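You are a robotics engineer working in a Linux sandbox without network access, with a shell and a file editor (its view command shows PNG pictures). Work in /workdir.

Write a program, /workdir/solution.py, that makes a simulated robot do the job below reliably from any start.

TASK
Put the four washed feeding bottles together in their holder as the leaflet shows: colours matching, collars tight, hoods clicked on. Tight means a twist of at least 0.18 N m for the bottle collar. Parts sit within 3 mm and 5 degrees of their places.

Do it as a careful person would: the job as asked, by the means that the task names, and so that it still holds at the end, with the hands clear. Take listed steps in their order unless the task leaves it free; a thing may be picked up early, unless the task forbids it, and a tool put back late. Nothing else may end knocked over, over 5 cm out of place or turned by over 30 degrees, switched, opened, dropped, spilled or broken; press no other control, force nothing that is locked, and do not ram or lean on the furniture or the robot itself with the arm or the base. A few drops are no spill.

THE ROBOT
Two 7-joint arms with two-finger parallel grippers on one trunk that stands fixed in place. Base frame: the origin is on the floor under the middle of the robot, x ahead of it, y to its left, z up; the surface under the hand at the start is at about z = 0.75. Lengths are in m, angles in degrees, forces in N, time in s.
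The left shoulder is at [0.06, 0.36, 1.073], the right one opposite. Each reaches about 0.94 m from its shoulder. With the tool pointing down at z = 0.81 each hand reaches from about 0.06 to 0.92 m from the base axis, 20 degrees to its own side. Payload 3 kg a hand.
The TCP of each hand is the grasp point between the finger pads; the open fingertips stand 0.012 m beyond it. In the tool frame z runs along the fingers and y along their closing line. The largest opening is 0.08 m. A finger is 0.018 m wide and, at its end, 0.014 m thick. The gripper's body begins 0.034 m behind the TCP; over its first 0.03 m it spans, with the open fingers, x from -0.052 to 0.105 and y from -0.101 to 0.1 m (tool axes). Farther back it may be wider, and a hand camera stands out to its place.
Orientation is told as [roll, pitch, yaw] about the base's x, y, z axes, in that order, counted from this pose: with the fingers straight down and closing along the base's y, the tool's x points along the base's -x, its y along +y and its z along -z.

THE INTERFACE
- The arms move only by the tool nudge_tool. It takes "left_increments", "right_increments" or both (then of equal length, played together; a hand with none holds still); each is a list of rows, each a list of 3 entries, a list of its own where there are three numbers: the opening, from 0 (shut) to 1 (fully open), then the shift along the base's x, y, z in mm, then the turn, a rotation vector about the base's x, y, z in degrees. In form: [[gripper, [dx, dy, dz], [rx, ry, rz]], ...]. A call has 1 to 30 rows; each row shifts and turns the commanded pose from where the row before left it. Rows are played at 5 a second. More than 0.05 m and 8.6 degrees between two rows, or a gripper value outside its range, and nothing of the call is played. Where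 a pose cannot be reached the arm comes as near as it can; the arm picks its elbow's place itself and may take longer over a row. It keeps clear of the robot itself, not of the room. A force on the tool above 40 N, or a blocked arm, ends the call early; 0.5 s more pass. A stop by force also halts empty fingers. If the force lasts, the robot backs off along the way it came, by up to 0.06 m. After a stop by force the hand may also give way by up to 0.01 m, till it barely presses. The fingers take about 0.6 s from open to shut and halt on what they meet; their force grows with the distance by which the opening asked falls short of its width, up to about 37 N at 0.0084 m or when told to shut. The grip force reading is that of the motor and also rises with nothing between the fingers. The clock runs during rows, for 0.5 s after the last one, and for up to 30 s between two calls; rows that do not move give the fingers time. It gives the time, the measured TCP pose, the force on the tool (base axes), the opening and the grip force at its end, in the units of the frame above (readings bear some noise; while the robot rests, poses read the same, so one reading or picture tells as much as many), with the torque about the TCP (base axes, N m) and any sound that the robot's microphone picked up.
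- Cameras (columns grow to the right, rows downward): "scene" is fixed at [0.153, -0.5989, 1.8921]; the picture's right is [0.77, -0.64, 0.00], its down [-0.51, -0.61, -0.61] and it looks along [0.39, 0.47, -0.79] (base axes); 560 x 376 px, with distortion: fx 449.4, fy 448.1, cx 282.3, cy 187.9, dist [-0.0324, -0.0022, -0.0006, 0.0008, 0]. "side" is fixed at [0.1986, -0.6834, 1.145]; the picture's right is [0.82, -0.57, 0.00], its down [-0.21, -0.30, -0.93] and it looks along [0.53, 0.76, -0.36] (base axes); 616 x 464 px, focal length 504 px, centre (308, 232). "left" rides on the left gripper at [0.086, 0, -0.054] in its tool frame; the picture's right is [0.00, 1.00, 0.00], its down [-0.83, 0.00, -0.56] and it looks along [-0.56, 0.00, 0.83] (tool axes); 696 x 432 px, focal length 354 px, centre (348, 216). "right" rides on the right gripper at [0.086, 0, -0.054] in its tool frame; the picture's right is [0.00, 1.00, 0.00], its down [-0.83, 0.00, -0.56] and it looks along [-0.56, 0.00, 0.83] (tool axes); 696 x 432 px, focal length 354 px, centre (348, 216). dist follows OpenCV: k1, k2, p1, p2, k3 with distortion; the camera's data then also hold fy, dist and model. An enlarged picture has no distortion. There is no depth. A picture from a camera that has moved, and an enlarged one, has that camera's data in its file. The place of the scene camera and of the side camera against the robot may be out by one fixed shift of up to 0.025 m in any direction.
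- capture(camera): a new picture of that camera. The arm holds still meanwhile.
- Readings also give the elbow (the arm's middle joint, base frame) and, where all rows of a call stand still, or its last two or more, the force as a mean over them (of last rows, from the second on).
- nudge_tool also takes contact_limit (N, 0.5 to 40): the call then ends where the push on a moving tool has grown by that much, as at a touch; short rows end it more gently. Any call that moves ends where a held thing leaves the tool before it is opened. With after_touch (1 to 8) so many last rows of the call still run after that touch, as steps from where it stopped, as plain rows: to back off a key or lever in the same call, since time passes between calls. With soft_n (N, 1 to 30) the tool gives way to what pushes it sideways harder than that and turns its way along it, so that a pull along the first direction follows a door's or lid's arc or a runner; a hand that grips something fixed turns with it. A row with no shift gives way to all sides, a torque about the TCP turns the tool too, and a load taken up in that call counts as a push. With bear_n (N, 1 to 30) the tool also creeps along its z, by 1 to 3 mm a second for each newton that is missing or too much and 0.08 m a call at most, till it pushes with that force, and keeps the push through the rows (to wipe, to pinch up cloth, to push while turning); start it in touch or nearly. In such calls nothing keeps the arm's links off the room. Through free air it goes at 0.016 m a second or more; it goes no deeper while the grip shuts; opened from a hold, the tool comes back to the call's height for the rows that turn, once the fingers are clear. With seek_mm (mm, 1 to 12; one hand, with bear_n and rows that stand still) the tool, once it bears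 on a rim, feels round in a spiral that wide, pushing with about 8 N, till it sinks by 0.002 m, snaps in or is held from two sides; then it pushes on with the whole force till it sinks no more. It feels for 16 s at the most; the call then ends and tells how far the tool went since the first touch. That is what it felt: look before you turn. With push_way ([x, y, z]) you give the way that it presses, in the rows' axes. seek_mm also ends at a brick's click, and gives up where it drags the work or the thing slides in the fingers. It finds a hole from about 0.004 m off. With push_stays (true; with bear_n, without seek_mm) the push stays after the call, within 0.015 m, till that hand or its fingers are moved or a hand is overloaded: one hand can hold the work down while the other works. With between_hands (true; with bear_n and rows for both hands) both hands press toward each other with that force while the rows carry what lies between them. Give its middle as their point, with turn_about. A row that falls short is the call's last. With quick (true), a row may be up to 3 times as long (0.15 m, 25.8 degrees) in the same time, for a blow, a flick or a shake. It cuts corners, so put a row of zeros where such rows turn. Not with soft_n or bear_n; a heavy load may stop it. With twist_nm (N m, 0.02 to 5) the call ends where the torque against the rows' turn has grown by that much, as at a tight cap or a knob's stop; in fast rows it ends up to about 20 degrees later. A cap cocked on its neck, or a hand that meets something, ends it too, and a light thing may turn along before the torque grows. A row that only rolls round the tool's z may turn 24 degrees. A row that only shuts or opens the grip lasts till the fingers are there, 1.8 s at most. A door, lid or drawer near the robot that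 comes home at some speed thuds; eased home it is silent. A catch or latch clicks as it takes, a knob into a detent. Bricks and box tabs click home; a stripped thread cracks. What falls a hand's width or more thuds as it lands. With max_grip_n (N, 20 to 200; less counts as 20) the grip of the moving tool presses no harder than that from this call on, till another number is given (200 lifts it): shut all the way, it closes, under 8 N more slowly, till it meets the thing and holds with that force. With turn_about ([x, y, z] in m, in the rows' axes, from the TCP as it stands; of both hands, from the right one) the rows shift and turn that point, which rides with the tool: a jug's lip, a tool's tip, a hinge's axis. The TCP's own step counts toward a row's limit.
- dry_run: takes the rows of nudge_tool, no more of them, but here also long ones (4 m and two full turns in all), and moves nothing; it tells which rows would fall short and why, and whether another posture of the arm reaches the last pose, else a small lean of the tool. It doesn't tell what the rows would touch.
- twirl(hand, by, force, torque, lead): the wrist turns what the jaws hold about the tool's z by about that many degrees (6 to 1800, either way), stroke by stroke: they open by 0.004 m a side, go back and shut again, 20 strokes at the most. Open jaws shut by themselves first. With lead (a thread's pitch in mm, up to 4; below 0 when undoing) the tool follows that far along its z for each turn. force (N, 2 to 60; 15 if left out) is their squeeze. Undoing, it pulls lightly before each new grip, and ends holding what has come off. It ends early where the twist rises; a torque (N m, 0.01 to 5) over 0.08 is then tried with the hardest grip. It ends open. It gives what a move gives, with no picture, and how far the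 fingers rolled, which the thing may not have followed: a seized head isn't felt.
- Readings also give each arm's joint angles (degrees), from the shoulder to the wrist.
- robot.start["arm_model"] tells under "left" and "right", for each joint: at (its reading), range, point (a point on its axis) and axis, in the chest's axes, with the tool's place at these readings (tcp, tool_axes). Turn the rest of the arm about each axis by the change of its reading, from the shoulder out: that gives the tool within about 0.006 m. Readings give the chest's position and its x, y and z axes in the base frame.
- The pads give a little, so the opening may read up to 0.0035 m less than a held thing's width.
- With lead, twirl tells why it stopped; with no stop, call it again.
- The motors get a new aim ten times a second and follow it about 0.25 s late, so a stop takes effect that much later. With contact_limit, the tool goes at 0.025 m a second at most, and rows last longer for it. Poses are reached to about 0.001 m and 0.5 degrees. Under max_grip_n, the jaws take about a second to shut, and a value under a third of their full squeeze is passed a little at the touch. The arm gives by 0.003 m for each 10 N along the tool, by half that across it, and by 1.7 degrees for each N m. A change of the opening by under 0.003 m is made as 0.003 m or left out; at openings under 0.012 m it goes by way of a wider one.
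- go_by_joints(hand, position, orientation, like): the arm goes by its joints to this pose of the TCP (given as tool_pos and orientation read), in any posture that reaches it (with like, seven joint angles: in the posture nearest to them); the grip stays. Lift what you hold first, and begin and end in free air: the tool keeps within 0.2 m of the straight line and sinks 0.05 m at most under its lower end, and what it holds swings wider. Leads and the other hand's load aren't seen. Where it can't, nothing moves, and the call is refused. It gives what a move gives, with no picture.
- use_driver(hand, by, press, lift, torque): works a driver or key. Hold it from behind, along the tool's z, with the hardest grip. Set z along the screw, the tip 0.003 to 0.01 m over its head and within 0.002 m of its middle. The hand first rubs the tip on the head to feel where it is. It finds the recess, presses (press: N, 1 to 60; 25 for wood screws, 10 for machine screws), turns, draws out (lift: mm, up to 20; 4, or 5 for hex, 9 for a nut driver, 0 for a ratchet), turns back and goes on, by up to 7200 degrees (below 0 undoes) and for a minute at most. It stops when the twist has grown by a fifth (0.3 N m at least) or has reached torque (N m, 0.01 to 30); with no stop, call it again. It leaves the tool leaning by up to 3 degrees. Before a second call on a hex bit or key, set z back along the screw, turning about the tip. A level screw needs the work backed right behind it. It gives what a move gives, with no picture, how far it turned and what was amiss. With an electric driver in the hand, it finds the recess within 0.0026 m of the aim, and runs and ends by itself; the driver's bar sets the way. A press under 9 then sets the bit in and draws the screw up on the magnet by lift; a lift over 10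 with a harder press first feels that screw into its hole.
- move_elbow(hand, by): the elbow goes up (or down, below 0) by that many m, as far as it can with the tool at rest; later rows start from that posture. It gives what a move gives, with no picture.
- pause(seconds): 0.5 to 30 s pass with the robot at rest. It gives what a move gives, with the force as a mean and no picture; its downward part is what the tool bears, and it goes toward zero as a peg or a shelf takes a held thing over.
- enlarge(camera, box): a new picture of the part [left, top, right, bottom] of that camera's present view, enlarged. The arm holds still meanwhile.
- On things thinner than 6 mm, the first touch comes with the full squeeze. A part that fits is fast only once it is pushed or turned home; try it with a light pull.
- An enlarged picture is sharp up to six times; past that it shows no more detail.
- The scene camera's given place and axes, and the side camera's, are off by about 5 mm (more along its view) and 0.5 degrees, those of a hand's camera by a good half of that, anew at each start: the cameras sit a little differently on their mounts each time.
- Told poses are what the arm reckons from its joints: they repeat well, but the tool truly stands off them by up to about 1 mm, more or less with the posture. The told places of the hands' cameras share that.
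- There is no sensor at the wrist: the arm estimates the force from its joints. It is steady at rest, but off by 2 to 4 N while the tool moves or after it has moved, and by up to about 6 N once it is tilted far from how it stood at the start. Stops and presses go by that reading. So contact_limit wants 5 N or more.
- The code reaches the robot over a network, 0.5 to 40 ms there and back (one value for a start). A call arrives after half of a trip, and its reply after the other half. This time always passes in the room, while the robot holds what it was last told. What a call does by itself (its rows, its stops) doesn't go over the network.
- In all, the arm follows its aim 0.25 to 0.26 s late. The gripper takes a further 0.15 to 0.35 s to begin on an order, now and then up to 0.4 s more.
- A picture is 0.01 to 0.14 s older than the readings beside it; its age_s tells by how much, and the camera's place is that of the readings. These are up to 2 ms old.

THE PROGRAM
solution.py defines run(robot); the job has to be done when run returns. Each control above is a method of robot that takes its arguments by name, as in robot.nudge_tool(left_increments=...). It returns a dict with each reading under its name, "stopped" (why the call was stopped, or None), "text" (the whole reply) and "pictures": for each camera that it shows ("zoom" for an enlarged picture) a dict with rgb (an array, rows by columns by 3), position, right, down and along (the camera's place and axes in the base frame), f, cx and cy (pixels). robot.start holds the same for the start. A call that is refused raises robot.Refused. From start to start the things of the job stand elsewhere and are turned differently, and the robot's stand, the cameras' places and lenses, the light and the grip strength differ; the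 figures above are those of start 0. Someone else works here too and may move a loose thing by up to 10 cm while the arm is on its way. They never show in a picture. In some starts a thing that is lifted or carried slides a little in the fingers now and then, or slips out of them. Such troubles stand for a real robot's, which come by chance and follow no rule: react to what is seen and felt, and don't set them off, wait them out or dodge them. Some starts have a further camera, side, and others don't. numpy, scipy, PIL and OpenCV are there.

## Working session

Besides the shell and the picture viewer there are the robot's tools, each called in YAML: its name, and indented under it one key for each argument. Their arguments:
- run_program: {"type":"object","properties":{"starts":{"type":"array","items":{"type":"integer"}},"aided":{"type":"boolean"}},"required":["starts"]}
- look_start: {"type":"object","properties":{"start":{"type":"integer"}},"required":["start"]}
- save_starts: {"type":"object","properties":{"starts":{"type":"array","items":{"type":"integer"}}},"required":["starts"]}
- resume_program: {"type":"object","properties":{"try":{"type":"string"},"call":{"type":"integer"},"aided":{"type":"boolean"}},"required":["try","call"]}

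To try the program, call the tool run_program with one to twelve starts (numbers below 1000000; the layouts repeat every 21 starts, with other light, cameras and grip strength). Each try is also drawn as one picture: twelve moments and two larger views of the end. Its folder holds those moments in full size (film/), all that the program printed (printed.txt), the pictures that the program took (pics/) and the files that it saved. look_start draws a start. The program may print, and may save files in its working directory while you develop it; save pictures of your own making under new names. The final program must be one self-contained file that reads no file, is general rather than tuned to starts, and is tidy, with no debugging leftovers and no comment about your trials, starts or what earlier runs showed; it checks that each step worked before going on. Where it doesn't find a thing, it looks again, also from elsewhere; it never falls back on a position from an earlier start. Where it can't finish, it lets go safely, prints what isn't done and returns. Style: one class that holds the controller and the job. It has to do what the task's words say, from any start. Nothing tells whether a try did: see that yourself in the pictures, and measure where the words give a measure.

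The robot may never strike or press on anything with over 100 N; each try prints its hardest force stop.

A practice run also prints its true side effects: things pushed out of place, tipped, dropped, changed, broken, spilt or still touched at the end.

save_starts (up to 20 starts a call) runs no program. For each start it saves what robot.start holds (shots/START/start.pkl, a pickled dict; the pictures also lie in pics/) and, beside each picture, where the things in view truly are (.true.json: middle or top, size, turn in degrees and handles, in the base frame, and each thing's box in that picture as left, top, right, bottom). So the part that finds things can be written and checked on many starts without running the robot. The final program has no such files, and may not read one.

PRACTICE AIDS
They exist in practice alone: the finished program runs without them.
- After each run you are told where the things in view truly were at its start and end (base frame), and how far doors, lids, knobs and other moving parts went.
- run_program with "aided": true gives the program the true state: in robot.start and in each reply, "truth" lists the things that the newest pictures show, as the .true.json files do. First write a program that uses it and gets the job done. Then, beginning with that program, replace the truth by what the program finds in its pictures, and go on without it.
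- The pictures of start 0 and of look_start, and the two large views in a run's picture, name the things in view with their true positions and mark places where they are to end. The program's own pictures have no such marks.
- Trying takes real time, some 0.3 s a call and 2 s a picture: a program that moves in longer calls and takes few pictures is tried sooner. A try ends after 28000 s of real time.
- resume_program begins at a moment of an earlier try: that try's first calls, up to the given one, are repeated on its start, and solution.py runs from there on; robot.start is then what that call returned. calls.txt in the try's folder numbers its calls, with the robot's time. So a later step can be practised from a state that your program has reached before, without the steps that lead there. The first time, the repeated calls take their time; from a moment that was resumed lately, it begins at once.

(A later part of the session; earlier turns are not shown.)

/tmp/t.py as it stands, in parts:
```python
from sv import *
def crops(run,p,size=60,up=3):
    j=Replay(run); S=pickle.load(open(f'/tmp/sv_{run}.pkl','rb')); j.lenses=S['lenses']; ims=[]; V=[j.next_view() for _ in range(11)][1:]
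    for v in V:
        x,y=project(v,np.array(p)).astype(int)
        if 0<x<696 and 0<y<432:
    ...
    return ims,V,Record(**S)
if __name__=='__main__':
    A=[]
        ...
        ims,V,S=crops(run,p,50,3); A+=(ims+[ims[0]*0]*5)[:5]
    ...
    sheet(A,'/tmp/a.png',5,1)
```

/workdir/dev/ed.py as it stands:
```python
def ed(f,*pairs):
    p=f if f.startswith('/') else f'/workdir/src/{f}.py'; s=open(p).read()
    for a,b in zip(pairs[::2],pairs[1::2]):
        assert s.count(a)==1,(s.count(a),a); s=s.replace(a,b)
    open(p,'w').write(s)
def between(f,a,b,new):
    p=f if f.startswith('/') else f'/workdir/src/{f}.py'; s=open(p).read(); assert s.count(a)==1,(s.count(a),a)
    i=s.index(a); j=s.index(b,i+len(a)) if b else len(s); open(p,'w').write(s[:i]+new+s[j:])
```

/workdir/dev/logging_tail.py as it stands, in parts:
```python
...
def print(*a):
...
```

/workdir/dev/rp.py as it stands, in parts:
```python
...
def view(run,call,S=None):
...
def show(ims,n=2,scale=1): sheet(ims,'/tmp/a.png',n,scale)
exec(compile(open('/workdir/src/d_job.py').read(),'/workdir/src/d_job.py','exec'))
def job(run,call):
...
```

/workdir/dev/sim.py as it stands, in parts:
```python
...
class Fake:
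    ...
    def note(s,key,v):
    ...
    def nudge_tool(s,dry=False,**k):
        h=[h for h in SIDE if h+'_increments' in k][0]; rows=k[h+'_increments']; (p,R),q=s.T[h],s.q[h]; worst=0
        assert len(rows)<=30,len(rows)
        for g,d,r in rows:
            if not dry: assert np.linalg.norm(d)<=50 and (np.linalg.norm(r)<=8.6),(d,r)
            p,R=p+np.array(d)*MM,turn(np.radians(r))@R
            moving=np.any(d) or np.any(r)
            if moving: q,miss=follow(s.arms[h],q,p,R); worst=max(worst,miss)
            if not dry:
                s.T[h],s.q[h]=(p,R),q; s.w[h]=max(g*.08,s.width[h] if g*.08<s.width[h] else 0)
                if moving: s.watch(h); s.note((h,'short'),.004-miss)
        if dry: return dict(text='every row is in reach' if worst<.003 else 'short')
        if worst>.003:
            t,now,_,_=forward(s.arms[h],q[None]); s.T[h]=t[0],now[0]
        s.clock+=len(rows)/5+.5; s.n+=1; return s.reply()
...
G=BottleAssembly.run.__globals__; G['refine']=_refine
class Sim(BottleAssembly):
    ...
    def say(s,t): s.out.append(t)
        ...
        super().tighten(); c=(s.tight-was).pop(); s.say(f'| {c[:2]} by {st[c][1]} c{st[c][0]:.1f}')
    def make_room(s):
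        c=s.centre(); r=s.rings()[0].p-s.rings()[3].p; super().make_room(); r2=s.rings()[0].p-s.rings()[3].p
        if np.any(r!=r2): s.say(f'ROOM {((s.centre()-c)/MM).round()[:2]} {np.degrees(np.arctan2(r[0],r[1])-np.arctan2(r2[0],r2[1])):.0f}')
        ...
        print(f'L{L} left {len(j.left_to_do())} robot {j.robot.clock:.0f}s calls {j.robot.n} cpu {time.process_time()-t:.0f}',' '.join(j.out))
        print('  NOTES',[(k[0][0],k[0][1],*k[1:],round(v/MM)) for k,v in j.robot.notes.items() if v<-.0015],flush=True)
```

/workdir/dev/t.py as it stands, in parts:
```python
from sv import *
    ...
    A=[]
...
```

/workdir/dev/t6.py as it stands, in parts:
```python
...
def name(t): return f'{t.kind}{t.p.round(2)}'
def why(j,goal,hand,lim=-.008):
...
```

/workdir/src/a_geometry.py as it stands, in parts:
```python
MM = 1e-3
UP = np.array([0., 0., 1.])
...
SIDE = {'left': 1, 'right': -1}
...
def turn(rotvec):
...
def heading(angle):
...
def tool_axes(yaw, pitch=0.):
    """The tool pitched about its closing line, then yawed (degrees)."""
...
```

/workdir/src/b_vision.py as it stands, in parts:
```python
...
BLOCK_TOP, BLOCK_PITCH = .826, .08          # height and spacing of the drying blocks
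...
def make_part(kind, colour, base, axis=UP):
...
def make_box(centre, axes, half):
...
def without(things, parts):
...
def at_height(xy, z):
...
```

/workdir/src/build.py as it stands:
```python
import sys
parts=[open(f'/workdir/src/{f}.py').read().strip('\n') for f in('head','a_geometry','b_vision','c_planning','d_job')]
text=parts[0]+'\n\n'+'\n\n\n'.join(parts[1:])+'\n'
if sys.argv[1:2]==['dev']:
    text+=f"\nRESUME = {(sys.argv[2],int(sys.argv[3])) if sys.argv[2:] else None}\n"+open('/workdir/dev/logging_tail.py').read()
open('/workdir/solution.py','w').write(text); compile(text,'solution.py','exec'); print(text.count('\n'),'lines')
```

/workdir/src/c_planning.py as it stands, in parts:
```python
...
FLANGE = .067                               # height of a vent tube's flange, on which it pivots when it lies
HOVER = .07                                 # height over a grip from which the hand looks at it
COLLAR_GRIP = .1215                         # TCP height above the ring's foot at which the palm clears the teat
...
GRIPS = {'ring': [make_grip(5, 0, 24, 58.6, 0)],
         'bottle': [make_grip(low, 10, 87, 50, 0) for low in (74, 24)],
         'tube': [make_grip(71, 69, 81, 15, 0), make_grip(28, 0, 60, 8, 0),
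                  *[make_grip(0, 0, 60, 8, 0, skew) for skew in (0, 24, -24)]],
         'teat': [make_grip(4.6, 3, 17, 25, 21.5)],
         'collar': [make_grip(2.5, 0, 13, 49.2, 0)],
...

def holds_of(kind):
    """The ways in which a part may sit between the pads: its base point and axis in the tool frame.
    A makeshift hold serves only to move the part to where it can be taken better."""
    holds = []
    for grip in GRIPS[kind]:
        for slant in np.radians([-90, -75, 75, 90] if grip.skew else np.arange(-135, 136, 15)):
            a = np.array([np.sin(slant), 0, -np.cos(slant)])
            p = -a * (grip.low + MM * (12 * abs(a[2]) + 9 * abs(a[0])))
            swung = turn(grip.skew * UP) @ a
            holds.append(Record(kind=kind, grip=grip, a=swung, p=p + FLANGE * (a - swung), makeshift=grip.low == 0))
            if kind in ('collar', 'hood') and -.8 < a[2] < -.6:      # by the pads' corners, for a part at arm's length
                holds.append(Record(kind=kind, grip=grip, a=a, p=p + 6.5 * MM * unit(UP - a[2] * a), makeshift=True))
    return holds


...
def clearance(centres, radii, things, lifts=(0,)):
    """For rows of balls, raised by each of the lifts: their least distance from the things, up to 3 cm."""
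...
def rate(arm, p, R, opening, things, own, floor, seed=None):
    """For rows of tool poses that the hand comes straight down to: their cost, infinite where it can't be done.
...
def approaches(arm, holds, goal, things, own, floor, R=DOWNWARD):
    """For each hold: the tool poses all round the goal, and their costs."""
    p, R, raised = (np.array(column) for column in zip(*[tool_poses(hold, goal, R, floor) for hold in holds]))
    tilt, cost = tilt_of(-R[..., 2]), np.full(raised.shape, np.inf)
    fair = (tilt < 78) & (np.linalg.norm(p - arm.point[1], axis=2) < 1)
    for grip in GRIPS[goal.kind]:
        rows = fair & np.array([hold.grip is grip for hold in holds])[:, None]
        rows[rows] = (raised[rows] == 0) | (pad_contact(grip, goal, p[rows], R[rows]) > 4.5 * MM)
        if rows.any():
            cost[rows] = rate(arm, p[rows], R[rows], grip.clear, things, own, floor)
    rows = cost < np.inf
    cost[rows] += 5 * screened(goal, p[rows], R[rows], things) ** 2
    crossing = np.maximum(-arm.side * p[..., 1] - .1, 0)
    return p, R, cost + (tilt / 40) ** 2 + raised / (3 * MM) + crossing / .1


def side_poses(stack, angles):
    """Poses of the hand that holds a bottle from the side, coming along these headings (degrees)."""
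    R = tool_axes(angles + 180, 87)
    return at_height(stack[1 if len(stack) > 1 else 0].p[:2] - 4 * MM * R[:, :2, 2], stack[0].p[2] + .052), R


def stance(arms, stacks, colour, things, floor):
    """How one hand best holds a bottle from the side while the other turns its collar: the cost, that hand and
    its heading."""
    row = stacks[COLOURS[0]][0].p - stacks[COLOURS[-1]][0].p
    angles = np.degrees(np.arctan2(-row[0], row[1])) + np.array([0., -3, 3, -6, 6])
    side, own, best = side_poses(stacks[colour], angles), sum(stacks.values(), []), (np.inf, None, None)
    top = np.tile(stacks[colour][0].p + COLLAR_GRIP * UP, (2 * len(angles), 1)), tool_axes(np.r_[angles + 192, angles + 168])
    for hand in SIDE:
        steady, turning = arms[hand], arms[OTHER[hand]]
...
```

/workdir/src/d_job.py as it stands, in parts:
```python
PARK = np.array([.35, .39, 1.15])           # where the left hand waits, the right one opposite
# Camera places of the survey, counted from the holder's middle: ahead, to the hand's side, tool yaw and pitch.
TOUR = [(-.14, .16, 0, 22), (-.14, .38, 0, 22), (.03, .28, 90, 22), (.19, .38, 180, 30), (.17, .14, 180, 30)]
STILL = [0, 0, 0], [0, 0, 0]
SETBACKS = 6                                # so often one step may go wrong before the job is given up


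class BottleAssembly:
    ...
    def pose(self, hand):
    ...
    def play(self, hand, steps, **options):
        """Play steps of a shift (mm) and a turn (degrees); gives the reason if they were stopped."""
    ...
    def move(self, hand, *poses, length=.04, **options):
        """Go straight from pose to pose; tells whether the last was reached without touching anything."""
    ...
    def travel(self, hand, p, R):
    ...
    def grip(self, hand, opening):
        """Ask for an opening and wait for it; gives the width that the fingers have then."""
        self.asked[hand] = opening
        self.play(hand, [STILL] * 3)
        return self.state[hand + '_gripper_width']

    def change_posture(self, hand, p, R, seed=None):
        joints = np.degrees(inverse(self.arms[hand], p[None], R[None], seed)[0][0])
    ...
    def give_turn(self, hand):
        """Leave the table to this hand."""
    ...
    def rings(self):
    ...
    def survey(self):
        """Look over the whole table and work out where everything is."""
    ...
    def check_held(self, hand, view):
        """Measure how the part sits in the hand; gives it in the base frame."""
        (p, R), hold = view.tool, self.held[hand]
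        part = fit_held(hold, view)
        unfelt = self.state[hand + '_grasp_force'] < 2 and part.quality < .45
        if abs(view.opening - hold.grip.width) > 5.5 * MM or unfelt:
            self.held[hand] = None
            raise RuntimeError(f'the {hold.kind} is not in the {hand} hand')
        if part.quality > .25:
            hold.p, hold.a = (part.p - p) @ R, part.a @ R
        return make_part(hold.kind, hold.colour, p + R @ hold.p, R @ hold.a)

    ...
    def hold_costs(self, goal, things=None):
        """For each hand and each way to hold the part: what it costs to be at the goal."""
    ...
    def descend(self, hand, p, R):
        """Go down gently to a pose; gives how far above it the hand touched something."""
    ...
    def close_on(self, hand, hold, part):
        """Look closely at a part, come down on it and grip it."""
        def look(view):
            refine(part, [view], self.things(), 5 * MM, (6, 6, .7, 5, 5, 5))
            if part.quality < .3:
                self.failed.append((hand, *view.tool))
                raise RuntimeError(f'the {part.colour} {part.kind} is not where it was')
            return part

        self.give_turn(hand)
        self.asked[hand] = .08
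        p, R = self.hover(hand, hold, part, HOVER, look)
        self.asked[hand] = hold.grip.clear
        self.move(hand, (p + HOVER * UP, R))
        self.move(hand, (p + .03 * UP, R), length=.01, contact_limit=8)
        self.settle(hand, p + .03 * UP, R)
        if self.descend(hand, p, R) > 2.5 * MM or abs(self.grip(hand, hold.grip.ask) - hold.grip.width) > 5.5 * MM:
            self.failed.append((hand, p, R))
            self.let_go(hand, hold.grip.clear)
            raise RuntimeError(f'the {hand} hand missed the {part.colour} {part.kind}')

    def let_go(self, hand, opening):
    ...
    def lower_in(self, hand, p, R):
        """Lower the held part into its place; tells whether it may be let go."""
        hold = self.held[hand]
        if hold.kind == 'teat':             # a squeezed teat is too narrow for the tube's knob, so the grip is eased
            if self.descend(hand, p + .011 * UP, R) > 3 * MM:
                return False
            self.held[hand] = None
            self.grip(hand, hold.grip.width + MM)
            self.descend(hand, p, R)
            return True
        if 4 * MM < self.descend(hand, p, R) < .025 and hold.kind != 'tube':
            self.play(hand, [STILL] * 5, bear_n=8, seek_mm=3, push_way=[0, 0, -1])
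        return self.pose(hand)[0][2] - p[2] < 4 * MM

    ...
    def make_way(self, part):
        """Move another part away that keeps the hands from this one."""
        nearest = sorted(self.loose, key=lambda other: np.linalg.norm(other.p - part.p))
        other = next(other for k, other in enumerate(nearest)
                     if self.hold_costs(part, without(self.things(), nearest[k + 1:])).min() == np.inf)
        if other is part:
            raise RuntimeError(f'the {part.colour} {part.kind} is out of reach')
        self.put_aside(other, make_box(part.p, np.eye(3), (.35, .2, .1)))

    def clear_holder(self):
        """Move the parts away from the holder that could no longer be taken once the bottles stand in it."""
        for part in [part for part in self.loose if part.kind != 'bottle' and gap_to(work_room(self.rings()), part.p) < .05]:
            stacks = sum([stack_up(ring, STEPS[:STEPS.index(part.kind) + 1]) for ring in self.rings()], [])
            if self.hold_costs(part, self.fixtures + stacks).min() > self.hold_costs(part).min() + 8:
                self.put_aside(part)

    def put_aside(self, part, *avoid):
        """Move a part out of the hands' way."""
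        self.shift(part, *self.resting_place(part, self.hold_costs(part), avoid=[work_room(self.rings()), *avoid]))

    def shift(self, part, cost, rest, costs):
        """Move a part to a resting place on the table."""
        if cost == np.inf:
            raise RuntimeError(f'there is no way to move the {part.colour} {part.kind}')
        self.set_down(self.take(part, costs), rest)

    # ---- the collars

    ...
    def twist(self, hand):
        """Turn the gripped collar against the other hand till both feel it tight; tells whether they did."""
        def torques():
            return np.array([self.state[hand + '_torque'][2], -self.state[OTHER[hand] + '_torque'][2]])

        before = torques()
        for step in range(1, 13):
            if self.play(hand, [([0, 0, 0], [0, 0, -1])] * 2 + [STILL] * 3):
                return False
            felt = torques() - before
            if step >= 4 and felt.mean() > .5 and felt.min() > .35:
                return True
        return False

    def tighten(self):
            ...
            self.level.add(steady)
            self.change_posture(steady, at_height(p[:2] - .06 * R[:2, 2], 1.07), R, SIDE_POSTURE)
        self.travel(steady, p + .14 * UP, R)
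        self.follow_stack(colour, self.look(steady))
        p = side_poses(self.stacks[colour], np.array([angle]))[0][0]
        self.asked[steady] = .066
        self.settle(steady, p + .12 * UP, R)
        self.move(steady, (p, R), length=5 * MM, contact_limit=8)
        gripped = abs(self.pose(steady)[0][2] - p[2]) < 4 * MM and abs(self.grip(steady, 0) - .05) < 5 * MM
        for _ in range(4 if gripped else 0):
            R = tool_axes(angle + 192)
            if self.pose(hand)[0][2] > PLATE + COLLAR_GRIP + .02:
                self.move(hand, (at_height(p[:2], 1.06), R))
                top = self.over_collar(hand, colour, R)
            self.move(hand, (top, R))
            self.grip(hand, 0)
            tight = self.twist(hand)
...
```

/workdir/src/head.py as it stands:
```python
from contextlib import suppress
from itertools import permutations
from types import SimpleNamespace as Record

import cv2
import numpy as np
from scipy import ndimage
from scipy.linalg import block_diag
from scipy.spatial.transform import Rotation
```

```bash
cd /workdir && grep -E '^(10[4-9]|110|15[5-9]|160) ' runs/033_start264/trace.txt | awk '{print $1,$2,$3,$4,$5,$6,$(NF-1),$NF}'; grep -E '^(21[6-9]|220) ' runs/033_start261/trace.txt | awk '{print $1,$2,$3,$4,$5,$6,$(NF-1),$NF}'; grep -E '^(119|12[0-3]) ' runs/033_start269/trace.txt | awk '{print $1,$2,$3,$4,$5,$6,$(NF-1),$NF}'; grep -h -A3 'take.*teat' runs/033*/log.txt runs/030*/log.txt | grep -E 'seen|stop' | cut -c1-200; sed -n 104,112p runs/033_start264/calls.txt; grep -h twist runs/033*/log.txt | cut -c1-300
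```

```text
104 nudge_tool 182.9 [0.6717, -0.1387, 0.8449] 0.0367 0.2
105 nudge_tool 185.2 [0.6709, -0.1382, 0.8055] 0.0367 0.0
106 nudge_tool 186.1 [0.6716, -0.1388, 0.8055] 0.0367 0.0
107 nudge_tool 189.0 [0.6717, -0.1387, 0.7757] 0.0367 0.1
108 nudge_tool 190.3 [0.6717, -0.1388, 0.7759] 0.0174 18.0
109 nudge_tool 191.4 [0.6717, -0.1388, 0.7759] 0.0372 0.0
110 nudge_tool 192.9 [0.6712, -0.1389, 0.8456] 0.0372 0.0
155 nudge_tool 279.7 [0.6731, -0.1386, 0.8057] 0.0372 0.1
156 nudge_tool 280.6 [0.6731, -0.1387, 0.8058] 0.0372 0.0
157 nudge_tool 283.5 [0.6738, -0.139, 0.7745] 0.0372 0.1
158 nudge_tool 285.0 [0.6738, -0.1391, 0.7745] 0.0216 4.0
159 nudge_tool 286.6 [0.673, -0.1388, 0.8441] 0.0216 3.4
160 nudge_tool 287.0 [0.6731, -0.1388, 0.8441] 0.0213 3.6
216 nudge_tool 386.8 [0.6444, -0.2383, 0.8048] 0.0368 0.1
217 nudge_tool 387.7 [0.6443, -0.2383, 0.805] 0.0368 0.0
218 nudge_tool 390.4 [0.6439, -0.2385, 0.7752] 0.0368 0.1
219 nudge_tool 391.7 [0.6442, -0.2385, 0.7755] 0.0174 19.9
220 nudge_tool 393.0 [0.6442, -0.2385, 0.7755] 0.0374 0.0
119 nudge_tool 217.9 [0.667, -0.1352, 0.8059] 0.0366 0.2
120 nudge_tool 220.8 [0.6676, -0.1356, 0.7748] 0.0366 0.0
121 nudge_tool 222.2 [0.6677, -0.1357, 0.7748] 0.0178 17.4
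122 nudge_tool 223.4 [0.6677, -0.1357, 0.7749] 0.0367 0.0
123 nudge_tool 224.9 [0.6672, -0.1355, 0.8449] 0.0367 0.0
[120 t212]    seen teat/amber [ 702.1 -326.3  759.2] t1 q0.64 moved [-1. -0. -0.]  ERR [-0.1  0.7  1. ] tilt 0 tool [0.5, -0.6, 0.3] w 0.0221 2.7
[123 t213]    seen teat/amber [ 817.4 -352.   751.2] t1 q0.68 moved [-0.7 -0.3 -0. ]  ERR [-0.8 -0.   0.9] tilt 0 tool [0.1, -0.3, 0.0] w 0.0221 2.0
[143 t258]    seen teat/amber [ 687.2 -244.6  758.6] t1 q0.72 moved [-0.3  0.1 -0.1]  ERR [-0.   0.3  0.4] tilt 0 tool [0.5, -0.7, 0.2] w 0.0222 3.5
[124 t227]    stop stopped in row 3 (right hand): the held thing left the tool None [0.6816, -0.4731, 0.7675] F [-0.1, 0.5, -0.5] w 0.0216
[124 t227]    seen teat/amber [ 681.1 -472.8  750.4] t0 q0.59 moved [ 0.9 -0.7 -0.2]  ERR [-0.9 -0.9 -0.8] tilt 1 tool [0.2, -0.3, 74.9] w 0.0216 3.6
[219 t392]    stop stopped in row 3 (right hand): the held thing left the tool None [0.6442, -0.2385, 0.7755] F [0.3, 0.4, 0.4] w 0.0174
[222 t396]    seen teat/amber [ 644.3 -238.3  758.5] t0 q0.60 moved [-0.3 -0.1  0. ]  ERR [-0.8  0.6  0.2] tilt 0 tool [0.3, -0.4, -0.1] w 0.08 0.1
[268 t486]    seen teat/amber [ 645.7 -238.8  758.6] t0 q0.63 moved [0.7 0.1 0.1]  ERR [0.7 0.3 0.4] tilt 0 tool [0.1, -0.1, 179.9] w 0.0222 2.2
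[108 t190]    stop stopped in row 2 (right hand): the held thing left the tool None [0.6717, -0.1388, 0.7759] F [-0.5, -1.2, -0.5] w 0.0174
[111 t194]    seen teat/amber [ 671.5 -138.6  758.7] t0 q0.66 moved [-0.8  0.  -0. ]  ERR [-0.6  0.4  0.5] tilt 0 tool [0.1, -0.3, -0.1] w 0.0798 0.0
[158 t285]    seen teat/amber [ 673.1 -138.6  758.9] t1 q0.65 moved [ 1.2 -0.4 -0.1]  ERR [1.4 0.3 0.7] tilt 0 tool [-0.3, -0.9, 165.3] w 0.0216 4.0
[160 t287]    stop stopped in row 1 (right hand): the held thing left the tool None [0.6731, -0.1388, 0.8441] F [-0.8, -0.7, -0.2] w 0.0213
[121 t222]    stop stopped in row 3 (right hand): the held thing left the tool None [0.6677, -0.1357, 0.7748] F [-0.6, 0.4, 0.4] w 0.0178
[172 t330]    seen teat/amber [ 666.6 -136.   758.8] t1 q0.65 moved [-0.8 -0.6 -0.1]  ERR [-1.5 -0.2  0.6] tilt 0 tool [0.5, -0.3, 44.8] w 0.0223 2.3
[448 t683]    seen teat/amber [ 835.  -152.5  750.7] t0 q0.66 moved [-1.2  0.2  0.1]  ERR [-0.1  0.5  0.4] tilt 1 tool [0.4, -30.0, -0.2] w 0.0221 2.8
104 182.9 s nudge_tool
105 185.2 s nudge_tool
106 186.1 s nudge_tool
107 189.0 s nudge_tool
108 190.3 s nudge_tool
109 191.4 s nudge_tool
110 192.9 s nudge_tool
111 194.4 s nudge_tool
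112 195.5 s nudge_tool
[226 t398]    twist left True [(0.0, -0.2), (0.42, -0.65), (0.39, -0.54), (0.36, -0.36), (0.22, -0.21), (0.31, -0.27), (0.53, -0.41), (0.68, -0.59)] F [1.3, -4.0, -0.6] [1.7, 3.1, 2.6] [41.7, 44.1, 0.8, 116.3, -133.7, 73.4, -15.0]
[226 t394]    twist left True [(0.14, -0.22), (0.33, -0.45), (0.47, -0.44), (0.52, -0.64), (0.31, -0.67), (0.63, -0.77)] F [-0.9, 3.7, 1.4] [0.9, -3.8, -1.5] [59.8, 45.1, 0.7, 114.3, -129.6, 73.9, -15.8]
[248 t444]    twist left True [(0.12, 0.03), (0.59, -0.44), (0.7, -0.6), (0.61, -0.5), (0.58, -0.37), (0.47, -0.39), (0.6, -0.58)] F [1.9, -0.4, 2.2] [-0.4, 1.9, -0.9] [50.4, 43.4, 1.5, 118.5, -139.5, 74.0, -12.6]
[305 t552]    twist right True [(0.13, 0.16), (0.82, -0.28), (0.5, -0.12), (0.54, -0.18), (0.58, -0.3), (0.59, -0.4)] F [0.8, 0.4, 0.6] [3.0, -0.6, 0.5] [43.8, 64.8, -1.1, 73.2, -138.9, 52.0, -25.5]
[262 t485]    twist left True [(0.03, 0.0), (0.44, -0.34), (0.43, -0.36), (0.4, -0.45), (0.5, -0.51), (0.67, -0.71)] F [-0.3, -2.4, -0.9] [-2.8, 1.9, 4.3] [49.5, 56.7, -0.2, 90.0, -122.4, 66.8, -27.6]
[276 t520]    twist left True [(0.01, -0.22), (0.48, -0.72), (0.74, -0.9), (0.68, -0.89), (0.67, -0.82)] F [0.5, -1.4, 2.1] [3.6, -0.6, 0.9] [39.6, 52.1, 1.3, 98.9, -140.2, 64.4, -18.9]
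```

```bash
cd /workdir && ls runs/018_start0 runs/019_start0 runs/020_start0 | head -40; for r in 018 019 020; do echo == $r; cut -c1-220 runs/${r}_start0/printed.txt | tail -45; done; ls runs/033_start256/pics | head -5
```

```text
runs/018_start0:
calls.txt
film
film.png
log.pkl
pics
printed.txt
solution.py

runs/019_start0:
calls.txt
film
film.png
log.pkl
pics
printed.txt
solution.py

runs/020_start0:
calls.txt
film
film.png
log.pkl
pics
printed.txt
solution.py
== 018
 294.8 [0.6725, 0.0181, 1.0006] [0.1, 0.0, -179.6] F [-1.4, -1.1, -0.3] T [0.03, -0.06, 0.04] w 0.0598 0.0 
[30.0, 34.6, 2.3, 79.0, -1.6, 66.4, -147.9] [0.5003, 0.2996, 0.9995]
gbj 300.3 [0.58, 0.0188, 0.9497] [0.6, 87.3, -179.3] F [-1.1, -2.5, 1.3] T [-0.2, -0.13, 0.42] w 0.08 0.0 
[54.2, 20.9, -10.0, 130.7, -129.5, 65.1, -19.3] [0.1821, 0.216, 1.339]
 303.4 [0.5996, 0.0183, 0.8126] [-5.0, 86.9, 175.0] F [-0.2, -2.5, 1.9] T [-0.1, 0.01, 0.41] w 0.064 0.1 
[52.1, 42.8, -8.3, 119.7, -131.1, 70.7, -9.8] [0.238, 0.151, 1.2491]
 308.6 [0.6681, 0.0189, 0.8122] [0.7, 87.2, -179.2] F [-1.5, -1.0, 2.0] T [-0.31, 0.04, 0.4] w 0.064 0.1 
grip 310.6 [0.6682, 0.0188, 0.8123] [1.5, 87.2, -178.4] F [-1.6, -0.9, 2.0] T [-0.34, 0.05, 0.39] w 0.0486 37.0 
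 312.4 [0.6726, 0.0193, 1.0191] [0.3, 0.0, 179.7] F [-1.2, -0.1, -0.8] T [-0.08, -0.13, 0.08] w 0.0598 0.0 
dry 180 {'stopped': None, 'text': 'every row is in reach', 'every row is in reach': ''}
dry 150 {'stopped': None, 'text': 'every row is in reach', 'every row is in reach': ''}
dry 90 {'stopped': None, 'text': 'every row is in reach', 'every row is in reach': ''}
dry 10 {'stopped': None, 'text': 'every row is in reach', 'every row is in reach': ''}
dry 180 tilt {'stopped': None, 'text': 'every row is in reach', 'every row is in reach': ''}
== 019
 313.8 [0.6704, 0.0181, 0.9303] [-0.1, 0.1, -164.8] F [0.5, -0.5, -0.9] T [-0.09, 0.11, 0.05] w 0.0598 0.0 
 316.3 [0.6711, 0.0181, 0.8817] [-0.2, 0.1, -164.9] F [-1.4, 1.9, -0.5] T [-0.17, -0.09, 0.09] w 0.0598 0.1 
 316.3 [0.668, 0.019, 0.8121] [1.5, 87.2, -178.5] F [-0.7, -1.2, 1.8] T [-0.33, -0.01, 0.46] w 0.0486 37.4 
grip 317.8 [0.671, 0.0182, 0.8817] [-0.2, 0.1, -165.3] F [-1.4, 1.2, -0.7] T [-0.11, -0.08, 0.23] w 0.0481 37.1 
 317.8 [0.668, 0.0189, 0.8122] [0.8, 87.2, -179.1] F [-0.3, -2.2, 1.7] T [-0.3, -0.02, 0.47] w 0.0486 36.8 
[82.0, 121.0]
0 [-0.2, 0.2, -166.2] [-1.1, 0.6, -0.8] [-0.06, -0.06, 0.63] L [1.6, 87.2, -179.2] [-0.37, -0.05, -0.04] [81.0, 120.0] None []
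1 [-0.1, 0.2, -168.5] [-0.8, 0.7, -0.7] [-0.11, -0.02, 0.49] L [1.6, 87.2, -179.0] [-0.3, -0.02, 0.08]  None []
2 [-0.1, 0.2, -170.1] [1.0, 1.2, -0.8] [-0.21, 0.11, 0.72] L [1.8, 87.3, -179.0] [-0.28, 0.0, -0.03]  None []
3 [-0.1, 0.2, -171.8] [0.9, 0.4, -1.8] [-0.21, 0.15, 0.85] L [2.3, 87.3, -178.7] [-0.24, -0.01, -0.12] [81.0, 120.0] None []
4 [-0.1, 0.2, -173.6] [0.2, 1.6, 0.6] [-0.24, -0.04, 0.89] L [2.2, 87.3, -179.0] [-0.29, -0.07, -0.26]  None []
5 [-0.1, 0.2, -175.7] [-0.8, 1.5, -0.3] [-0.18, -0.13, 0.83] L [1.4, 87.2, -180.0] [-0.19, -0.03, -0.28]  None []
6 [-0.1, 0.2, -177.3] [0.3, 0.2, 0.5] [-0.1, 0.02, 1.05] L [1.3, 87.3, 179.7] [-0.26, -0.04, -0.48] [79.0, 118.0] None []
== 020
undo 339.8 -172.1 -0.45 L 1.13 None []
undo 341.3 -170.5 -0.62 L 1.3 None []
undo 342.8 -168.8 -0.77 L 1.42 None []
undo 344.3 -166.9 -0.81 L 1.5 None []
undo 345.9 -164.8 -0.66 L 1.49 None []
undo 347.4 -162.6 -0.7 L 1.41 None []
undo 348.9 -160.4 -0.74 L 1.32 None []
undo 350.4 -158.5 -0.63 L 1.23 None []
undo 351.9 -156.3 -0.54 L 1.15 None []
undo 353.4 -154.0 -0.51 L 1.14 None []
undo 355.0 -151.9 -0.37 L 1.02 None []
[81.0, 122.0]
fast 356.1 -153.8 -0.08 L 0.55 stopped in row 4 (right hand): the torque grew by the amount asked; the commanded pose is now the measured one ['stopped in row 4 (right hand): the torque grew by the amount asked; the comm
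 357.2 [0.671, 0.0186, 0.8817] [0.0, -0.1, -153.9] F [-1.4, -0.3, -1.9] T [0.0, 0.01, -0.07] w 0.0481 36.2 
 357.2 [0.668, 0.0191, 0.8121] [-0.1, 87.2, 178.9] F [-1.0, -1.7, 1.9] T [-0.16, -0.1, 0.59] w 0.0485 36.5 
again 358.2 -154.5 0.12 L 0.45 stopped in row 3 (right hand): the torque grew by the amount asked; the commanded pose is now the measured one ['stopped in row 3 (right hand): the torque grew by the amount asked; the comm
 359.2 [0.671, 0.0185, 0.8817] [0.0, 0.0, -154.5] F [-0.5, -0.7, -1.9] T [0.1, -0.02, 0.08] w 0.0481 37.1 
 359.2 [0.6681, 0.019, 0.8121] [0.0, 87.2, 178.5] F [-1.0, -1.0, 1.7] T [-0.15, -0.08, 0.5] w 0.0485 36.9 
[79.0, 120.0]
 360.8 [0.671, 0.0185, 0.8817] [0.0, 0.0, -154.5] F [-0.5, -0.9, -1.9] T [0.14, -0.01, 0.12] w 0.0601 0.0 
 360.8 [0.6681, 0.019, 0.8121] [0.2, 87.2, 178.7] F [-0.9, -1.0, 1.7] T [-0.2, -0.09, 0.47] w 0.0485 36.5 
 369.5 [0.45, 0.3006, 1.0499] [0.2, 0.0, 0.0] F [1.2, -2.2, 0.4] T [0.18, 0.09, -0.03] w 0.0645 0.0 
  see hood  [ 0.5655 -0.2424  0.7574] [0. 0. 1.] tilt 0.0 q 0.53
  see hood  [ 0.5655 -0.2425  0.758 ] [0. 0. 1.] tilt 0.0 q 0.65
gripped 392.4 [0.5653, -0.2418, 0.7793] [0.1, -0.1, 0.1] F [0.6, 1.2, 1.1] T [-0.13, 0.0, 0.07] w 0.0438 35.4 
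lifted 394.2 [0.5651, -0.2428, 0.9792] [0.0, 0.0, 0.1] F [-2.4, -1.2, -2.3] T [0.17, -0.17, 0.09] w 0.0438 36.1 
  see hood  held [ 0.5758 -0.2426  0.9524] [-0.0993 -0.0308  0.9946] tilt 6.0 q 0.42
   in tool [-10.3613   0.042   26.6562] [ 0.0976 -0.0289 -0.9948]
[0.0001 0.0005 0.0206] [ 0.  0. -1.]
  see collar  [0.6719 0.0184 0.8603] [0. 0. 1.] tilt 0.0 q 0.39
touch 408.9 [0.6717, 0.0192, 0.8988] [0.0, 0.1, -0.3] F [-1.7, 0.5, 1.6] T [-0.12, -0.14, 0.11] w 0.0486 36.7 ['stopped in row 11 (right hand): the force on the tool changed by as much as was asked']
0 410.2 [0.6716, 0.0191, 0.8986] [-0.1, 0.1, -0.3] F [-1.9, 0.3, 3.8] T [-0.17, -0.11, 0.11] w 0.0486 37.3 
1 411.5 [0.6715, 0.019, 0.8983] [-0.1, 0.1, -0.3] F [-2.1, 0.2, 5.6] T [-0.2, -0.07, 0.12] w 0.0486 37.4 
2 412.9 [0.6717, 0.019, 0.8979] [-0.1, 0.1, -0.3] F [-2.4, 0.1, 6.6] T [-0.23, -0.06, 0.12] w 0.0486 37.1 
3 414.2 [0.6714, 0.0187, 0.8954] [0.0, 0.0, -0.3] F [-1.4, 1.2, 1.9] T [-0.23, -0.06, 0.13] w 0.0486 36.8 
4 415.5 [0.6714, 0.0186, 0.8952] [0.0, 0.0, -0.3] F [-1.4, 1.3, 2.5] T [-0.22, -0.07, 0.13] w 0.0486 36.9 
5 416.8 [0.6715, 0.0187, 0.895] [0.0, 0.0, -0.3] F [-1.5, 1.3, 4.0] T [-0.24, -0.05, 0.13] w 0.0486 37.3 
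6 418.1 [0.6717, 0.0189, 0.895] [0.0, 0.0, -0.3] F [-1.8, 0.3, 4.6] T [-0.18, 0.01, 0.18] w 0.0486 37.5 
7 419.4 [0.672, 0.0193, 0.8951] [0.0, 0.0, -0.3] F [-1.9, -0.1, 6.0] T [-0.15, 0.06, 0.19] w 0.0486 37.2 
8 420.8 [0.6718, 0.019, 0.895] [0.1, -0.1, -0.3] F [-1.5, -0.4, 7.5] T [-0.07, 0.06, 0.14] w 0.0486 36.9 
9 422.1 [0.672, 0.0192, 0.895] [0.1, -0.1, -0.3] F [-2.9, -0.4, 9.5] T [-0.16, -0.03, 0.19] w 0.0486 36.7 
10 423.4 [0.6721, 0.0192, 0.8949] [0.1, -0.2, -0.3] F [-2.2, -0.3, 10.1] T [-0.17, -0.03, 0.13] w 0.0486 36.7 
11 424.7 [0.6723, 0.0193, 0.8949] [0.1, -0.2, -0.3] F [-2.0, -0.3, 10.9] T [-0.15, 0.02, 0.17] w 0.0486 37.3 
12 426.0 [0.6726, 0.0191, 0.8947] [0.1, -0.2, -0.3] F [-2.5, -0.4, 12.2] T [-0.18, 0.0, 0.15] w 0.0486 37.0 
13 427.4 [0.6729, 0.0193, 0.8946] [0.2, -0.2, -0.3] F [-3.3, -1.0, 14.3] T [-0.16, 0.02, 0.14] w 0.0486 37.1 
000_left.json
000_left.png
000_right.json
000_right.png
000_scene.json
```

```bash
cd /workdir && tail -n +97 /tmp/simall.txt | cut -c1-420; cat > /tmp/t7.py <<'EOF'
from t6 import *
j=Sim(12)
for p in j.loose:
    if p.kind=='tube':
        c=j.hold_costs(p,j.fixtures+j.rings()).min(); print(d(p),p.a,c,j.hold_costs(p).min())
        if c==np.inf: L=j.loose; j.loose=[p]; why(j,p,'left',-.02); j.loose=L
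print([name(b) for b in j.fixtures])
EOF
./py /tmp/t7.py
```

```text
  collar | R:gr 1°c1.0 >gr 0°c1.1 | R:ye 1°c1.2 >ye 0°c1.2 | R:bl 1°c1.2 >bl 0°c1.2 | R:pi J 15°c1.2 >pi 15°c1.8 
  tightening J J | pi by right c1.8 | bl by right c1.8 | ye by right c2.0 J J | gr by left c1.8 
  hood J | R:ye 1°c1.0 >ye 0°c1.1 | R:bl 4°c1.1 >bl 15°c1.3 | R:gr 6°c1.2 >gr 15°c1.2 | R:pi 45°c2.6 >pi 45°c2.8
  NOTES []
L15 left 0 robot 1273s calls 628 cpu 157 | L:bl 0°c2.2 ROOM [  0. -10.] 0 
  bottle | L:bl 0°c1.1 >bl 0°c1.0 | L:gr 0°c1.1 >gr 0°c1.0 | L:pi 0°c1.2 >pi 0°c1.0 | L:ye(90)* 17°c1.6 RELAY(0.52,0.07) 15°c1.5 | L:ye(90) 30°c1.7 >ye J 60°c4.9 
  tube | L:wh 1°c1.4 >bl 0°c1.4 | L:wh(77) 32°c2.4 >ye 45°c2.7 | L:wh(72)* 20°c4.5 RELAY(0.55,0.61) 12°c1.1 | L:wh(78) 35°c2.5 >gr 45°c2.7 | L:wh(78)* J 27°c6.4 RELAY(0.52,0.09) 13°c1.1 | L:wh(78) 33°c2.2 >pi 45°c2.7 
  teat | L:am 1°c1.4 >bl 0°c1.4 | R:am 1°c1.6 >gr 0°c1.4 | R:am 12°c1.6 >ye 15°c1.6 | L:am 16°c2.4 >pi 15°c1.6 
  collar | L:ye J 0°c1.1 >ye 0°c1.1 | R:gr J 2°c1.4 >gr 0°c1.2 | R:bl J 4°c1.1 >bl 15°c1.9 | L:pi J 15°c2.1 >pi 15°c1.2 
  tightening J J | ye by right c1.7 | gr by right c1.7 | bl by right c1.8 | pi by right c2.1 
  hood J | R:ye 0°c1.0 >ye 0°c1.1 | R:gr 9°c1.3 >gr 0°c1.1 | R:bl 15°c1.2 >bl 15°c1.9 | R:pi J 30°c1.7 >pi 30°c4.4
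  NOTES [('teat/amber', 'far', 'right', 'hand', 'box1000', -9), ('teat/amber', 'near', 'left', 'forearm', 'teat', -4), ('collar/green', 'far', 'right', 'hand', 'box1000', -5), ('run_down/green', 'near', 'right', 'hand', 'box1000', -9), ('run_down/blue', 'near', 'right', 'hand', 'box1000', -9), ('tighten0', 'near', 'right', 'hand', 'box1000', -9), ('tighten3', 'near', 'right', 'hand', 'box1000', -9), ('hood/yellow', '
tube/white [840.6 517.9 755.3] t71.1 q0.71 [-0.808 -0.492  0.324] 1.4811032774068973 1.4811032774068973
tube/white [610.  401.7 763.8] t78.3 q0.68 [-0.895  0.398  0.202] 1.5662851121033636 inf
tube/white [641.2 330.5 763.1] t78.1 q0.64 [-0.907  0.367  0.206] 3.7995263846205614 inf
tube/white [652.7 287.9 763.2] t78.3 q0.61 [0.832 0.516 0.203] inf inf
    left low0.07100000000000001 slant -75 tilt 35 gap 0.1 box[0.67 0.33 0.79] own -4.0 fore 13 head -0.2 miss 0.0 raised 5.7 con 7 [ -6.  43.   5. 103.  57.  36. -28.]
    left low0.0 slant 90 tilt 23 gap -1.6 box[0.59 0.33 0.79] own 2.0 fore 24 head 2.0 miss 0.0 raised 11.2 con 17 [  13.   39.   -2.  108.  -31.   43. -110.]
    left low0.0 slant -90 tilt 23 gap -1.6 box[0.59 0.33 0.79] own 2.0 fore 24 head 2.0 miss 0.0 raised 11.2 con 17 [ 13.  39.  -2. 108. -31.  43.  70.]
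    left low0.07100000000000001 slant -75 tilt 31 gap -1.8 box[0.75 0.33 0.79] own -2.0 fore 11 head 2.0 miss 0.0 raised 4.7 con 7 [ -5.  42.   5. 103.  52.  34. -22.]
    left low0.0 slant 74 tilt 39 gap 14.8 box[0.75 0.33 0.79] own 21.2 fore 30 head 2.0 miss 0.0 raised 39.2 con 0 [ 14.  55.  -1.  76. -21.  83. -92.]
    left low0.0 slant 90 tilt 27 gap 12.4 box[0.59 0.33 0.79] own 11.6 fore 30 head 2.0 miss 0.0 raised 22.7 con 0 [ 15.  43.  -2. 100. -31.  51. -86.]
['box[1.04 0.08 0.85]', 'box[0.65 0.8  1.26]', 'box[ 0.65 -0.64  1.26]', 'box[0.75 0.33 0.79]', 'box[0.67 0.33 0.79]', 'box[0.59 0.33 0.79]', 'box[0.51 0.32 0.79]']
```

```bash
cd /workdir && cat > /tmp/e4.py <<'EOF'
from ed import *
C='/workdir/src/c_planning.py'; D='/workdir/src/d_job.py'
ed(D,"PARK = np.array([.35, .39, 1.15])           # where the left hand waits, the right one opposite\n","")
ed(C,"HOVER = .07 ","PARK = np.array([.35, .39, 1.15])           # where the left hand waits, the right one opposite\nHOVER = .07 ",
'''    crossing = np.maximum(-arm.side * p[..., 1] - .1, 0)
    return p, R, cost + (tilt / 40) ** 2 + raised / (3 * MM) + crossing / .1
''','''    crossing = np.maximum(-arm.side * p[..., 1] - .1, 0)
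    crowding = np.maximum(.3 - np.linalg.norm((p - .15 * R[..., 2] - PARK * [1, -arm.side, 1])[..., :2], axis=2), 0)
    return p, R, cost + (tilt / 40) ** 2 + raised / (3 * MM) + crossing / .1 + (crowding / .03) ** 2


def rolls(tube, things):
    """Ways to roll a lying tube round its tip, by pushing its flange with the shut fingers from high enough to
    clear the blocks: the tool poses along the push, and the tube as it lies then."""
    start, reach = np.arctan2(tube.a[1], tube.a[0]), FLANGE * np.hypot(*tube.a[:2])
    for angle in (-.9, -.6, .6, .9) if tube.kind == 'tube' and tube.a[2] < .5 else ():
        headings = start + np.linspace(0, angle, 6)
        flanges = tube.p + reach * heading(headings) + FLANGE * tube.a[2] * UP
        if clearance(flanges[1:, None], np.array([.015]), things).min() > 0:
            rolled = make_part(tube.kind, tube.colour, tube.p, turn(angle * UP) @ tube.a)
            for ahead, (yaw, lead) in product((-.007, 0, .007), ((0, .034), (90, .029), (180, .034), (270, .029))):
                p = flanges + ahead * heading(headings) - lead * heading(headings + np.sign(angle) * np.pi / 2)
                yield at_height(p[:, :2], BLOCK_TOP - .029), tool_axes(np.degrees(headings) + yaw), rolled
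''',
'''def holds_of(kind):''','''def fits(grip, opening):
    """Whether the fingers may have the part at this opening. A soft part may be squashed."""
    return (-np.inf if grip.ask else -5.5 * MM) < opening - grip.width < 5.5 * MM


def holds_of(kind):''')
ed('/workdir/src/head.py',"import permutations","import permutations, product")
ed(D,'''        self.asked[hand] = opening
        self.play(hand, [STILL] * 3)
''','''        self.asked[hand] = opening
        for _ in range(3):
            if not self.play(hand, [STILL] * 3):
                break
''',
"if abs(view.opening - hold.grip.width) > 5.5 * MM or unfelt:","if unfelt or not fits(hold.grip, view.opening):",
"or abs(self.grip(hand, hold.grip.ask) - hold.grip.width) > 5.5 * MM:","or not fits(hold.grip, self.grip(hand, hold.grip.ask)):",
"< 4 * MM and abs(self.grip(steady, 0) - .05) < 5 * MM","< 4 * MM and fits(GRIPS['bottle'][0], self.grip(steady, 0))",
'''        if 4 * MM < self.descend(hand, p, R) < .025 and hold.kind != 'tube':
            self.play(hand, [STILL] * 5, bear_n=8, seek_mm=3, push_way=[0, 0, -1])
''','''        self.descend(hand, p, R)
        for feeling in {}, {'seek_mm': 3}:
            if 3 * MM < self.pose(hand)[0][2] - p[2] < .025 and hold.kind != 'tube':
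                self.play(hand, [STILL] * 6, bear_n=7, push_way=[0, 0, -1], **feeling)
''',
'''        before = torques()
        for step in range(1, 13):
            if self.play(hand, [([0, 0, 0], [0, 0, -1])] * 2 + [STILL] * 3):
                return False
            felt = torques() - before
            if step >= 4 and felt.mean() > .5 and felt.min() > .35:
                return True
        return False
''','''        self.play(hand, [STILL] * 5)
        before, firm = torques(), 0
        for _ in range(12):
            if self.play(hand, [([0, 0, 0], [0, 0, -1])] * 2 + [STILL] * 3):
                return False
            felt = torques() - before
            firm += felt.mean() > 2 * TIGHT and felt.min() > 1.4 * TIGHT
            if firm == 4:
                return True
        return False
''',
"STILL = [0, 0, 0], [0, 0, 0]\n","STILL = [0, 0, 0], [0, 0, 0]\nTIGHT = .18                                 # the least twist of a collar, in N m\n",
'''        if other is part:
            raise RuntimeError(f'the {part.colour} {part.kind} is out of reach')
        self.put_aside(other, make_box(part.p, np.eye(3), (.35, .2, .1)))
''','''        if other is part:
            self.roll_free(part)
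        else:
            self.put_aside(other, make_box(part.p, np.eye(3), (.35, .2, .1)))

    def roll_free(self, part):
        """Roll a part that the hands can't get at to where they can."""
        things = without(self.things(), [part])
        plans = [(rate(self.arms[hand], p, R, 0, things, [], self.floor).max(), hand, p, R, rolled)
                 for p, R, rolled in rolls(part, things) for hand in SIDE]
        plans = [(cost + self.hold_costs(plan[-1], things).min(), *plan) for cost, *plan in plans if cost < np.inf]
        cost, hand, p, R, _ = min(plans, key=lambda plan: plan[0], default=[np.inf] * 5)
        if cost == np.inf:
            raise RuntimeError(f'the {part.colour} {part.kind} is out of reach')
        self.give_turn(hand)
        self.asked[hand] = 0
        self.travel(hand, p[0] + HOVER * UP, R[0])
        if self.descend(hand, p[0], R[0]) < 3 * MM:
            self.move(hand, *zip(p[1:], R[1:]), length=2 * MM, contact_limit=7)
        self.let_go(hand, 0)
        self.survey()
''')
ed('/workdir/dev/sim.py',"    def make_room(s):",'''    def roll_free(s,part):
        G0=G['rolls']; seen=[]
        def spy(*a):
            for x in G0(*a): seen.append(x); yield x
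        G['rolls']=spy; s.doing=('roll','near'); s.robot.width=dict.fromkeys(SIDE,0); D=s.descend; at=[]
        def desc(h,p,R): at.append((p,R)); return D(h,p,R)
        M=s.let_go
        def lg(h,o): at.append(s.pose(h)); return M(h,o)
        s.descend,s.let_go=desc,lg
        try: super().roll_free(part)
        finally: G['rolls']=G0; del s.descend,s.let_go
        r=min(seen,key=lambda x:np.linalg.norm(x[0][-1]-at[-1][0])); s.say(f'ROLL {part.a.round(2)}->{r[2].a.round(2)}'); part.a=r[2].a
    def make_room(s):''',
"s.note((h,'short'),.004-miss)","s.note((h,'short')+((str(p.round(2)),str(np.degrees(q).round())) if miss>.01 and not any('short' in k and v<0 for k,v in s.notes.items() if k[0]==s.job.doing) else ()),.004-miss)",
"if v<-.0015]","if v<-.0015 and 'box1000' not in k]")
EOF
./py /tmp/e4.py && python3 src/build.py dev && tail -n +109 /tmp/simall.txt | cut -c1-320 | grep -vE '^  (teat|tight|hood)'; pkill -f sim.py; (./py dev/sim.py 12 5 9 > /tmp/sim9.txt 2>&1 & ./py dev/sim.py 3 10 11 > /tmp/sim6.txt 2>&1; wait; cat /tmp/sim9.txt /tmp/sim6.txt | grep -E '^L|tube|NOTES|rror|File')
```

```text
1965 lines
L16 left 0 robot 1142s calls 572 cpu 74 | L:bl 0°c2.2 ROOM [  0. -10.] 4 
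  bottle | L:ye 0°c1.0 >ye 0°c1.0 | L:pi 0°c1.1 >pi 0°c1.1 | L:gr 0°c1.5 >gr 0°c1.0 | L:bl J 15°c1.4 >bl 15°c1.2 
  tube | L:wh 0°c1.4 >ye 0°c1.4 | L:wh(79) 19°c1.6 >gr 60°c3.7 | L:wh(79) 34°c2.6 >pi 45°c2.7 | L:wh(77) 50°c4.2 >bl 30°c2.4 
  collar | R:gr 1°c1.1 >gr 0°c1.1 | R:bl 1°c1.1 >bl 0°c1.3 | R:ye J 0°c1.2 >ye 0°c1.2 | R:pi J 1°c1.1 >pi 0°c2.1 
  NOTES []
L17 left 0 robot 1149s calls 566 cpu 74 
  bottle | L:pi 0°c1.0 >pi 0°c1.0 | L:bl 0°c1.1 >bl 0°c1.0 | L:gr 0°c1.0 >gr 0°c1.1 | L:ye 15°c1.3 >ye 15°c1.3 
  tube | L:wh 15°c1.8 >ye 15°c1.6 | L:wh 1°c3.6 >bl 0°c1.4 | R:wh(85) 25°c5.6 >gr 60°c3.7 | L:wh(79) J 32°c4.6 >pi 60°c5.8 
  collar | R:ye 1°c1.1 >ye 0°c1.2 | R:gr J 0°c1.1 >gr 0°c1.2 | R:pi 15°c1.7 >pi 15°c2.4 | R:bl J 30°c2.3 >bl 30°c2.3 
  NOTES [('tube/white', 'far', 'right', 'other arm', 'z1.1', 'z1.1', -9), ('tube/white', 'far', 'right', 'other arm', 'z1.0', 'z1.1', -9), ('run_down/blue', 'near', 'right', 'forearm', 'box1000', -36), ('tighten0', 'near', 'right', 'forearm', 'box1000', -36), ('hood/pink', 'near', 'right', 'short', -22)]
L18 left 0 robot 1186s calls 582 cpu 73 
  bottle | L:pi 0°c1.0 >pi 0°c1.0 | L:bl 0°c1.1 >bl 0°c1.0 | L:ye 0°c1.1 >ye 0°c1.1 | L:gr 15°c1.2 >gr 15°c1.3 
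  tube | L:wh 2°c1.5 >pi 0°c1.4 | L:wh 15°c1.8 >bl 15°c1.6 | L:wh(72) 28°c2.0 >ye 45°c2.7 | L:wh(77) 28°c1.9 RELAY(0.56,0.03) 27°c1.7 | L:wh(78) 33°c2.2 >gr 45°c2.7 
  collar | R:gr 0°c1.1 >gr 0°c1.3 | R:ye 15°c1.2 >ye 15°c1.4 | L:pi J 14°c2.7 >pi 15°c1.2 | R:bl J 31°c1.8 >bl 30°c2.6 
  NOTES [('run_down/yellow', 'near', 'right', 'forearm', 'box1000', -7), ('collar/blue', 'far', 'right', 'forearm', 'box1000', -10), ('run_down/blue', 'near', 'right', 'forearm', 'box1000', -56), ('tighten0', 'near', 'right', 'forearm', 'box1000', -55)]
L12 left 0 robot 1147s calls 568 cpu 91 
  tube | L:wh(71) 27°c1.9 >pi 45°c2.7 | L:wh(78) 33°c2.3 >bl 45°c2.7 | L:wh(78) 32°c4.4 >ye 60°c3.6 ROLL [0.83 0.52 0.2 ]->[ 0.98 -0.04  0.2 ] | L:wh(78) 35°c4.6 >gr 60°c3.7 
  NOTES []
L5 left 0 robot 1246s calls 622 cpu 140 | L:bl 0°c2.2 ROOM [  0. -10.] 8 
  tube | L:wh(78) 36°c3.5 >pi 45°c2.8 | L:wh(78) J 17°c2.2 RELAY(0.53,0.09) 13°c1.6 | R:wh(78) 18°c1.7 >gr 60°c3.7 | L:wh(72)* J 19°c2.4 RELAY(0.43,0.03) 12°c2.2 | L:wh(78) 33°c2.3 >ye 45°c2.7 | L:wh(79)* 11°c5.6 RELAY(0.43,0.03) 12°c1.8 | L:wh(78) 33°c2.3 >bl 45°c2.7 
  NOTES []
L9 left 0 robot 1211s calls 605 cpu 130 | L:bl 0°c2.2 ROOM [  0. -20.] -0 
  tube | L:wh(78) J 34°c2.2 >bl 45°c2.7 | L:wh 0°c3.6 >pi 0°c1.5 | L:wh(78)* 13°c5.5 RELAY(0.55,-0.09) 12°c1.3 | L:wh(78) 33°c2.1 >ye 45°c2.8 | L:wh(78)* 23°c11.3 RELAY(0.59,0.08) 12°c1.1 | R:wh(78) 18°c1.7 >gr 60°c3.7 
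  NOTES [('ring/blue', 'near', 'left', 'hand', 'ring', -2), ('tube/white', 'far', 'left', 'short', '[ 0.72 -0.16  1.04]', '[ 28.  65.  31.  29. -23.  77. -18.]', -13), ('tube/white', 'far', 'left', 'short', -82)]
L3 left 0 robot 1157s calls 576 cpu 81 
  tube | L:wh 0°c1.5 >bl 0°c1.5 | L:wh(67) 26°c2.0 >ye 45°c2.7 | L:wh(77) 23°c2.9 >gr 60°c3.7 | L:wh(79) 12°c1.6 RELAY(0.50,-0.02) 12°c1.5 | L:wh(78) J 33°c2.2 >pi 45°c2.7 
  NOTES [('run_down/pink', 'near', 'right', 'short', '[0.66 0.15 1.07]', '[ 53.  63. -34.  29.  15.  94.  83.]', -27)]
L10 left 0 robot 1208s calls 597 cpu 120 
  tube | L:wh(78) 33°c2.2 >pi 45°c2.7 | L:wh(71) 29°c2.1 >bl 45°c2.7 | L:wh(78)* J 3°c2.4 RELAY(0.52,0.15) 3°c1.8 | R:wh(78) 18°c1.8 >gr 60°c3.7 | L:wh(71)* J 19°c7.1 RELAY(0.52,0.08) 5°c1.1 | R:wh(78) 18°c1.7 >ye 60°c3.7 
  NOTES []
L11 left 0 robot 1199s calls 598 cpu 84 
  tube | L:wh(71) 30°c2.2 >pi 45°c2.7 | L:wh(78) J 33°c2.2 >bl 45°c2.7 | L:wh(81) 9°c1.8 RELAY(0.50,-0.07) 13°c1.5 | L:wh(78) 35°c2.4 >ye 45°c2.7 | L:wh(86) 19°c2.5 RELAY(0.53,-0.06) 27°c1.6 | R:wh(78) J 48°c2.9 >gr 30°c2.5 
  NOTES []
```

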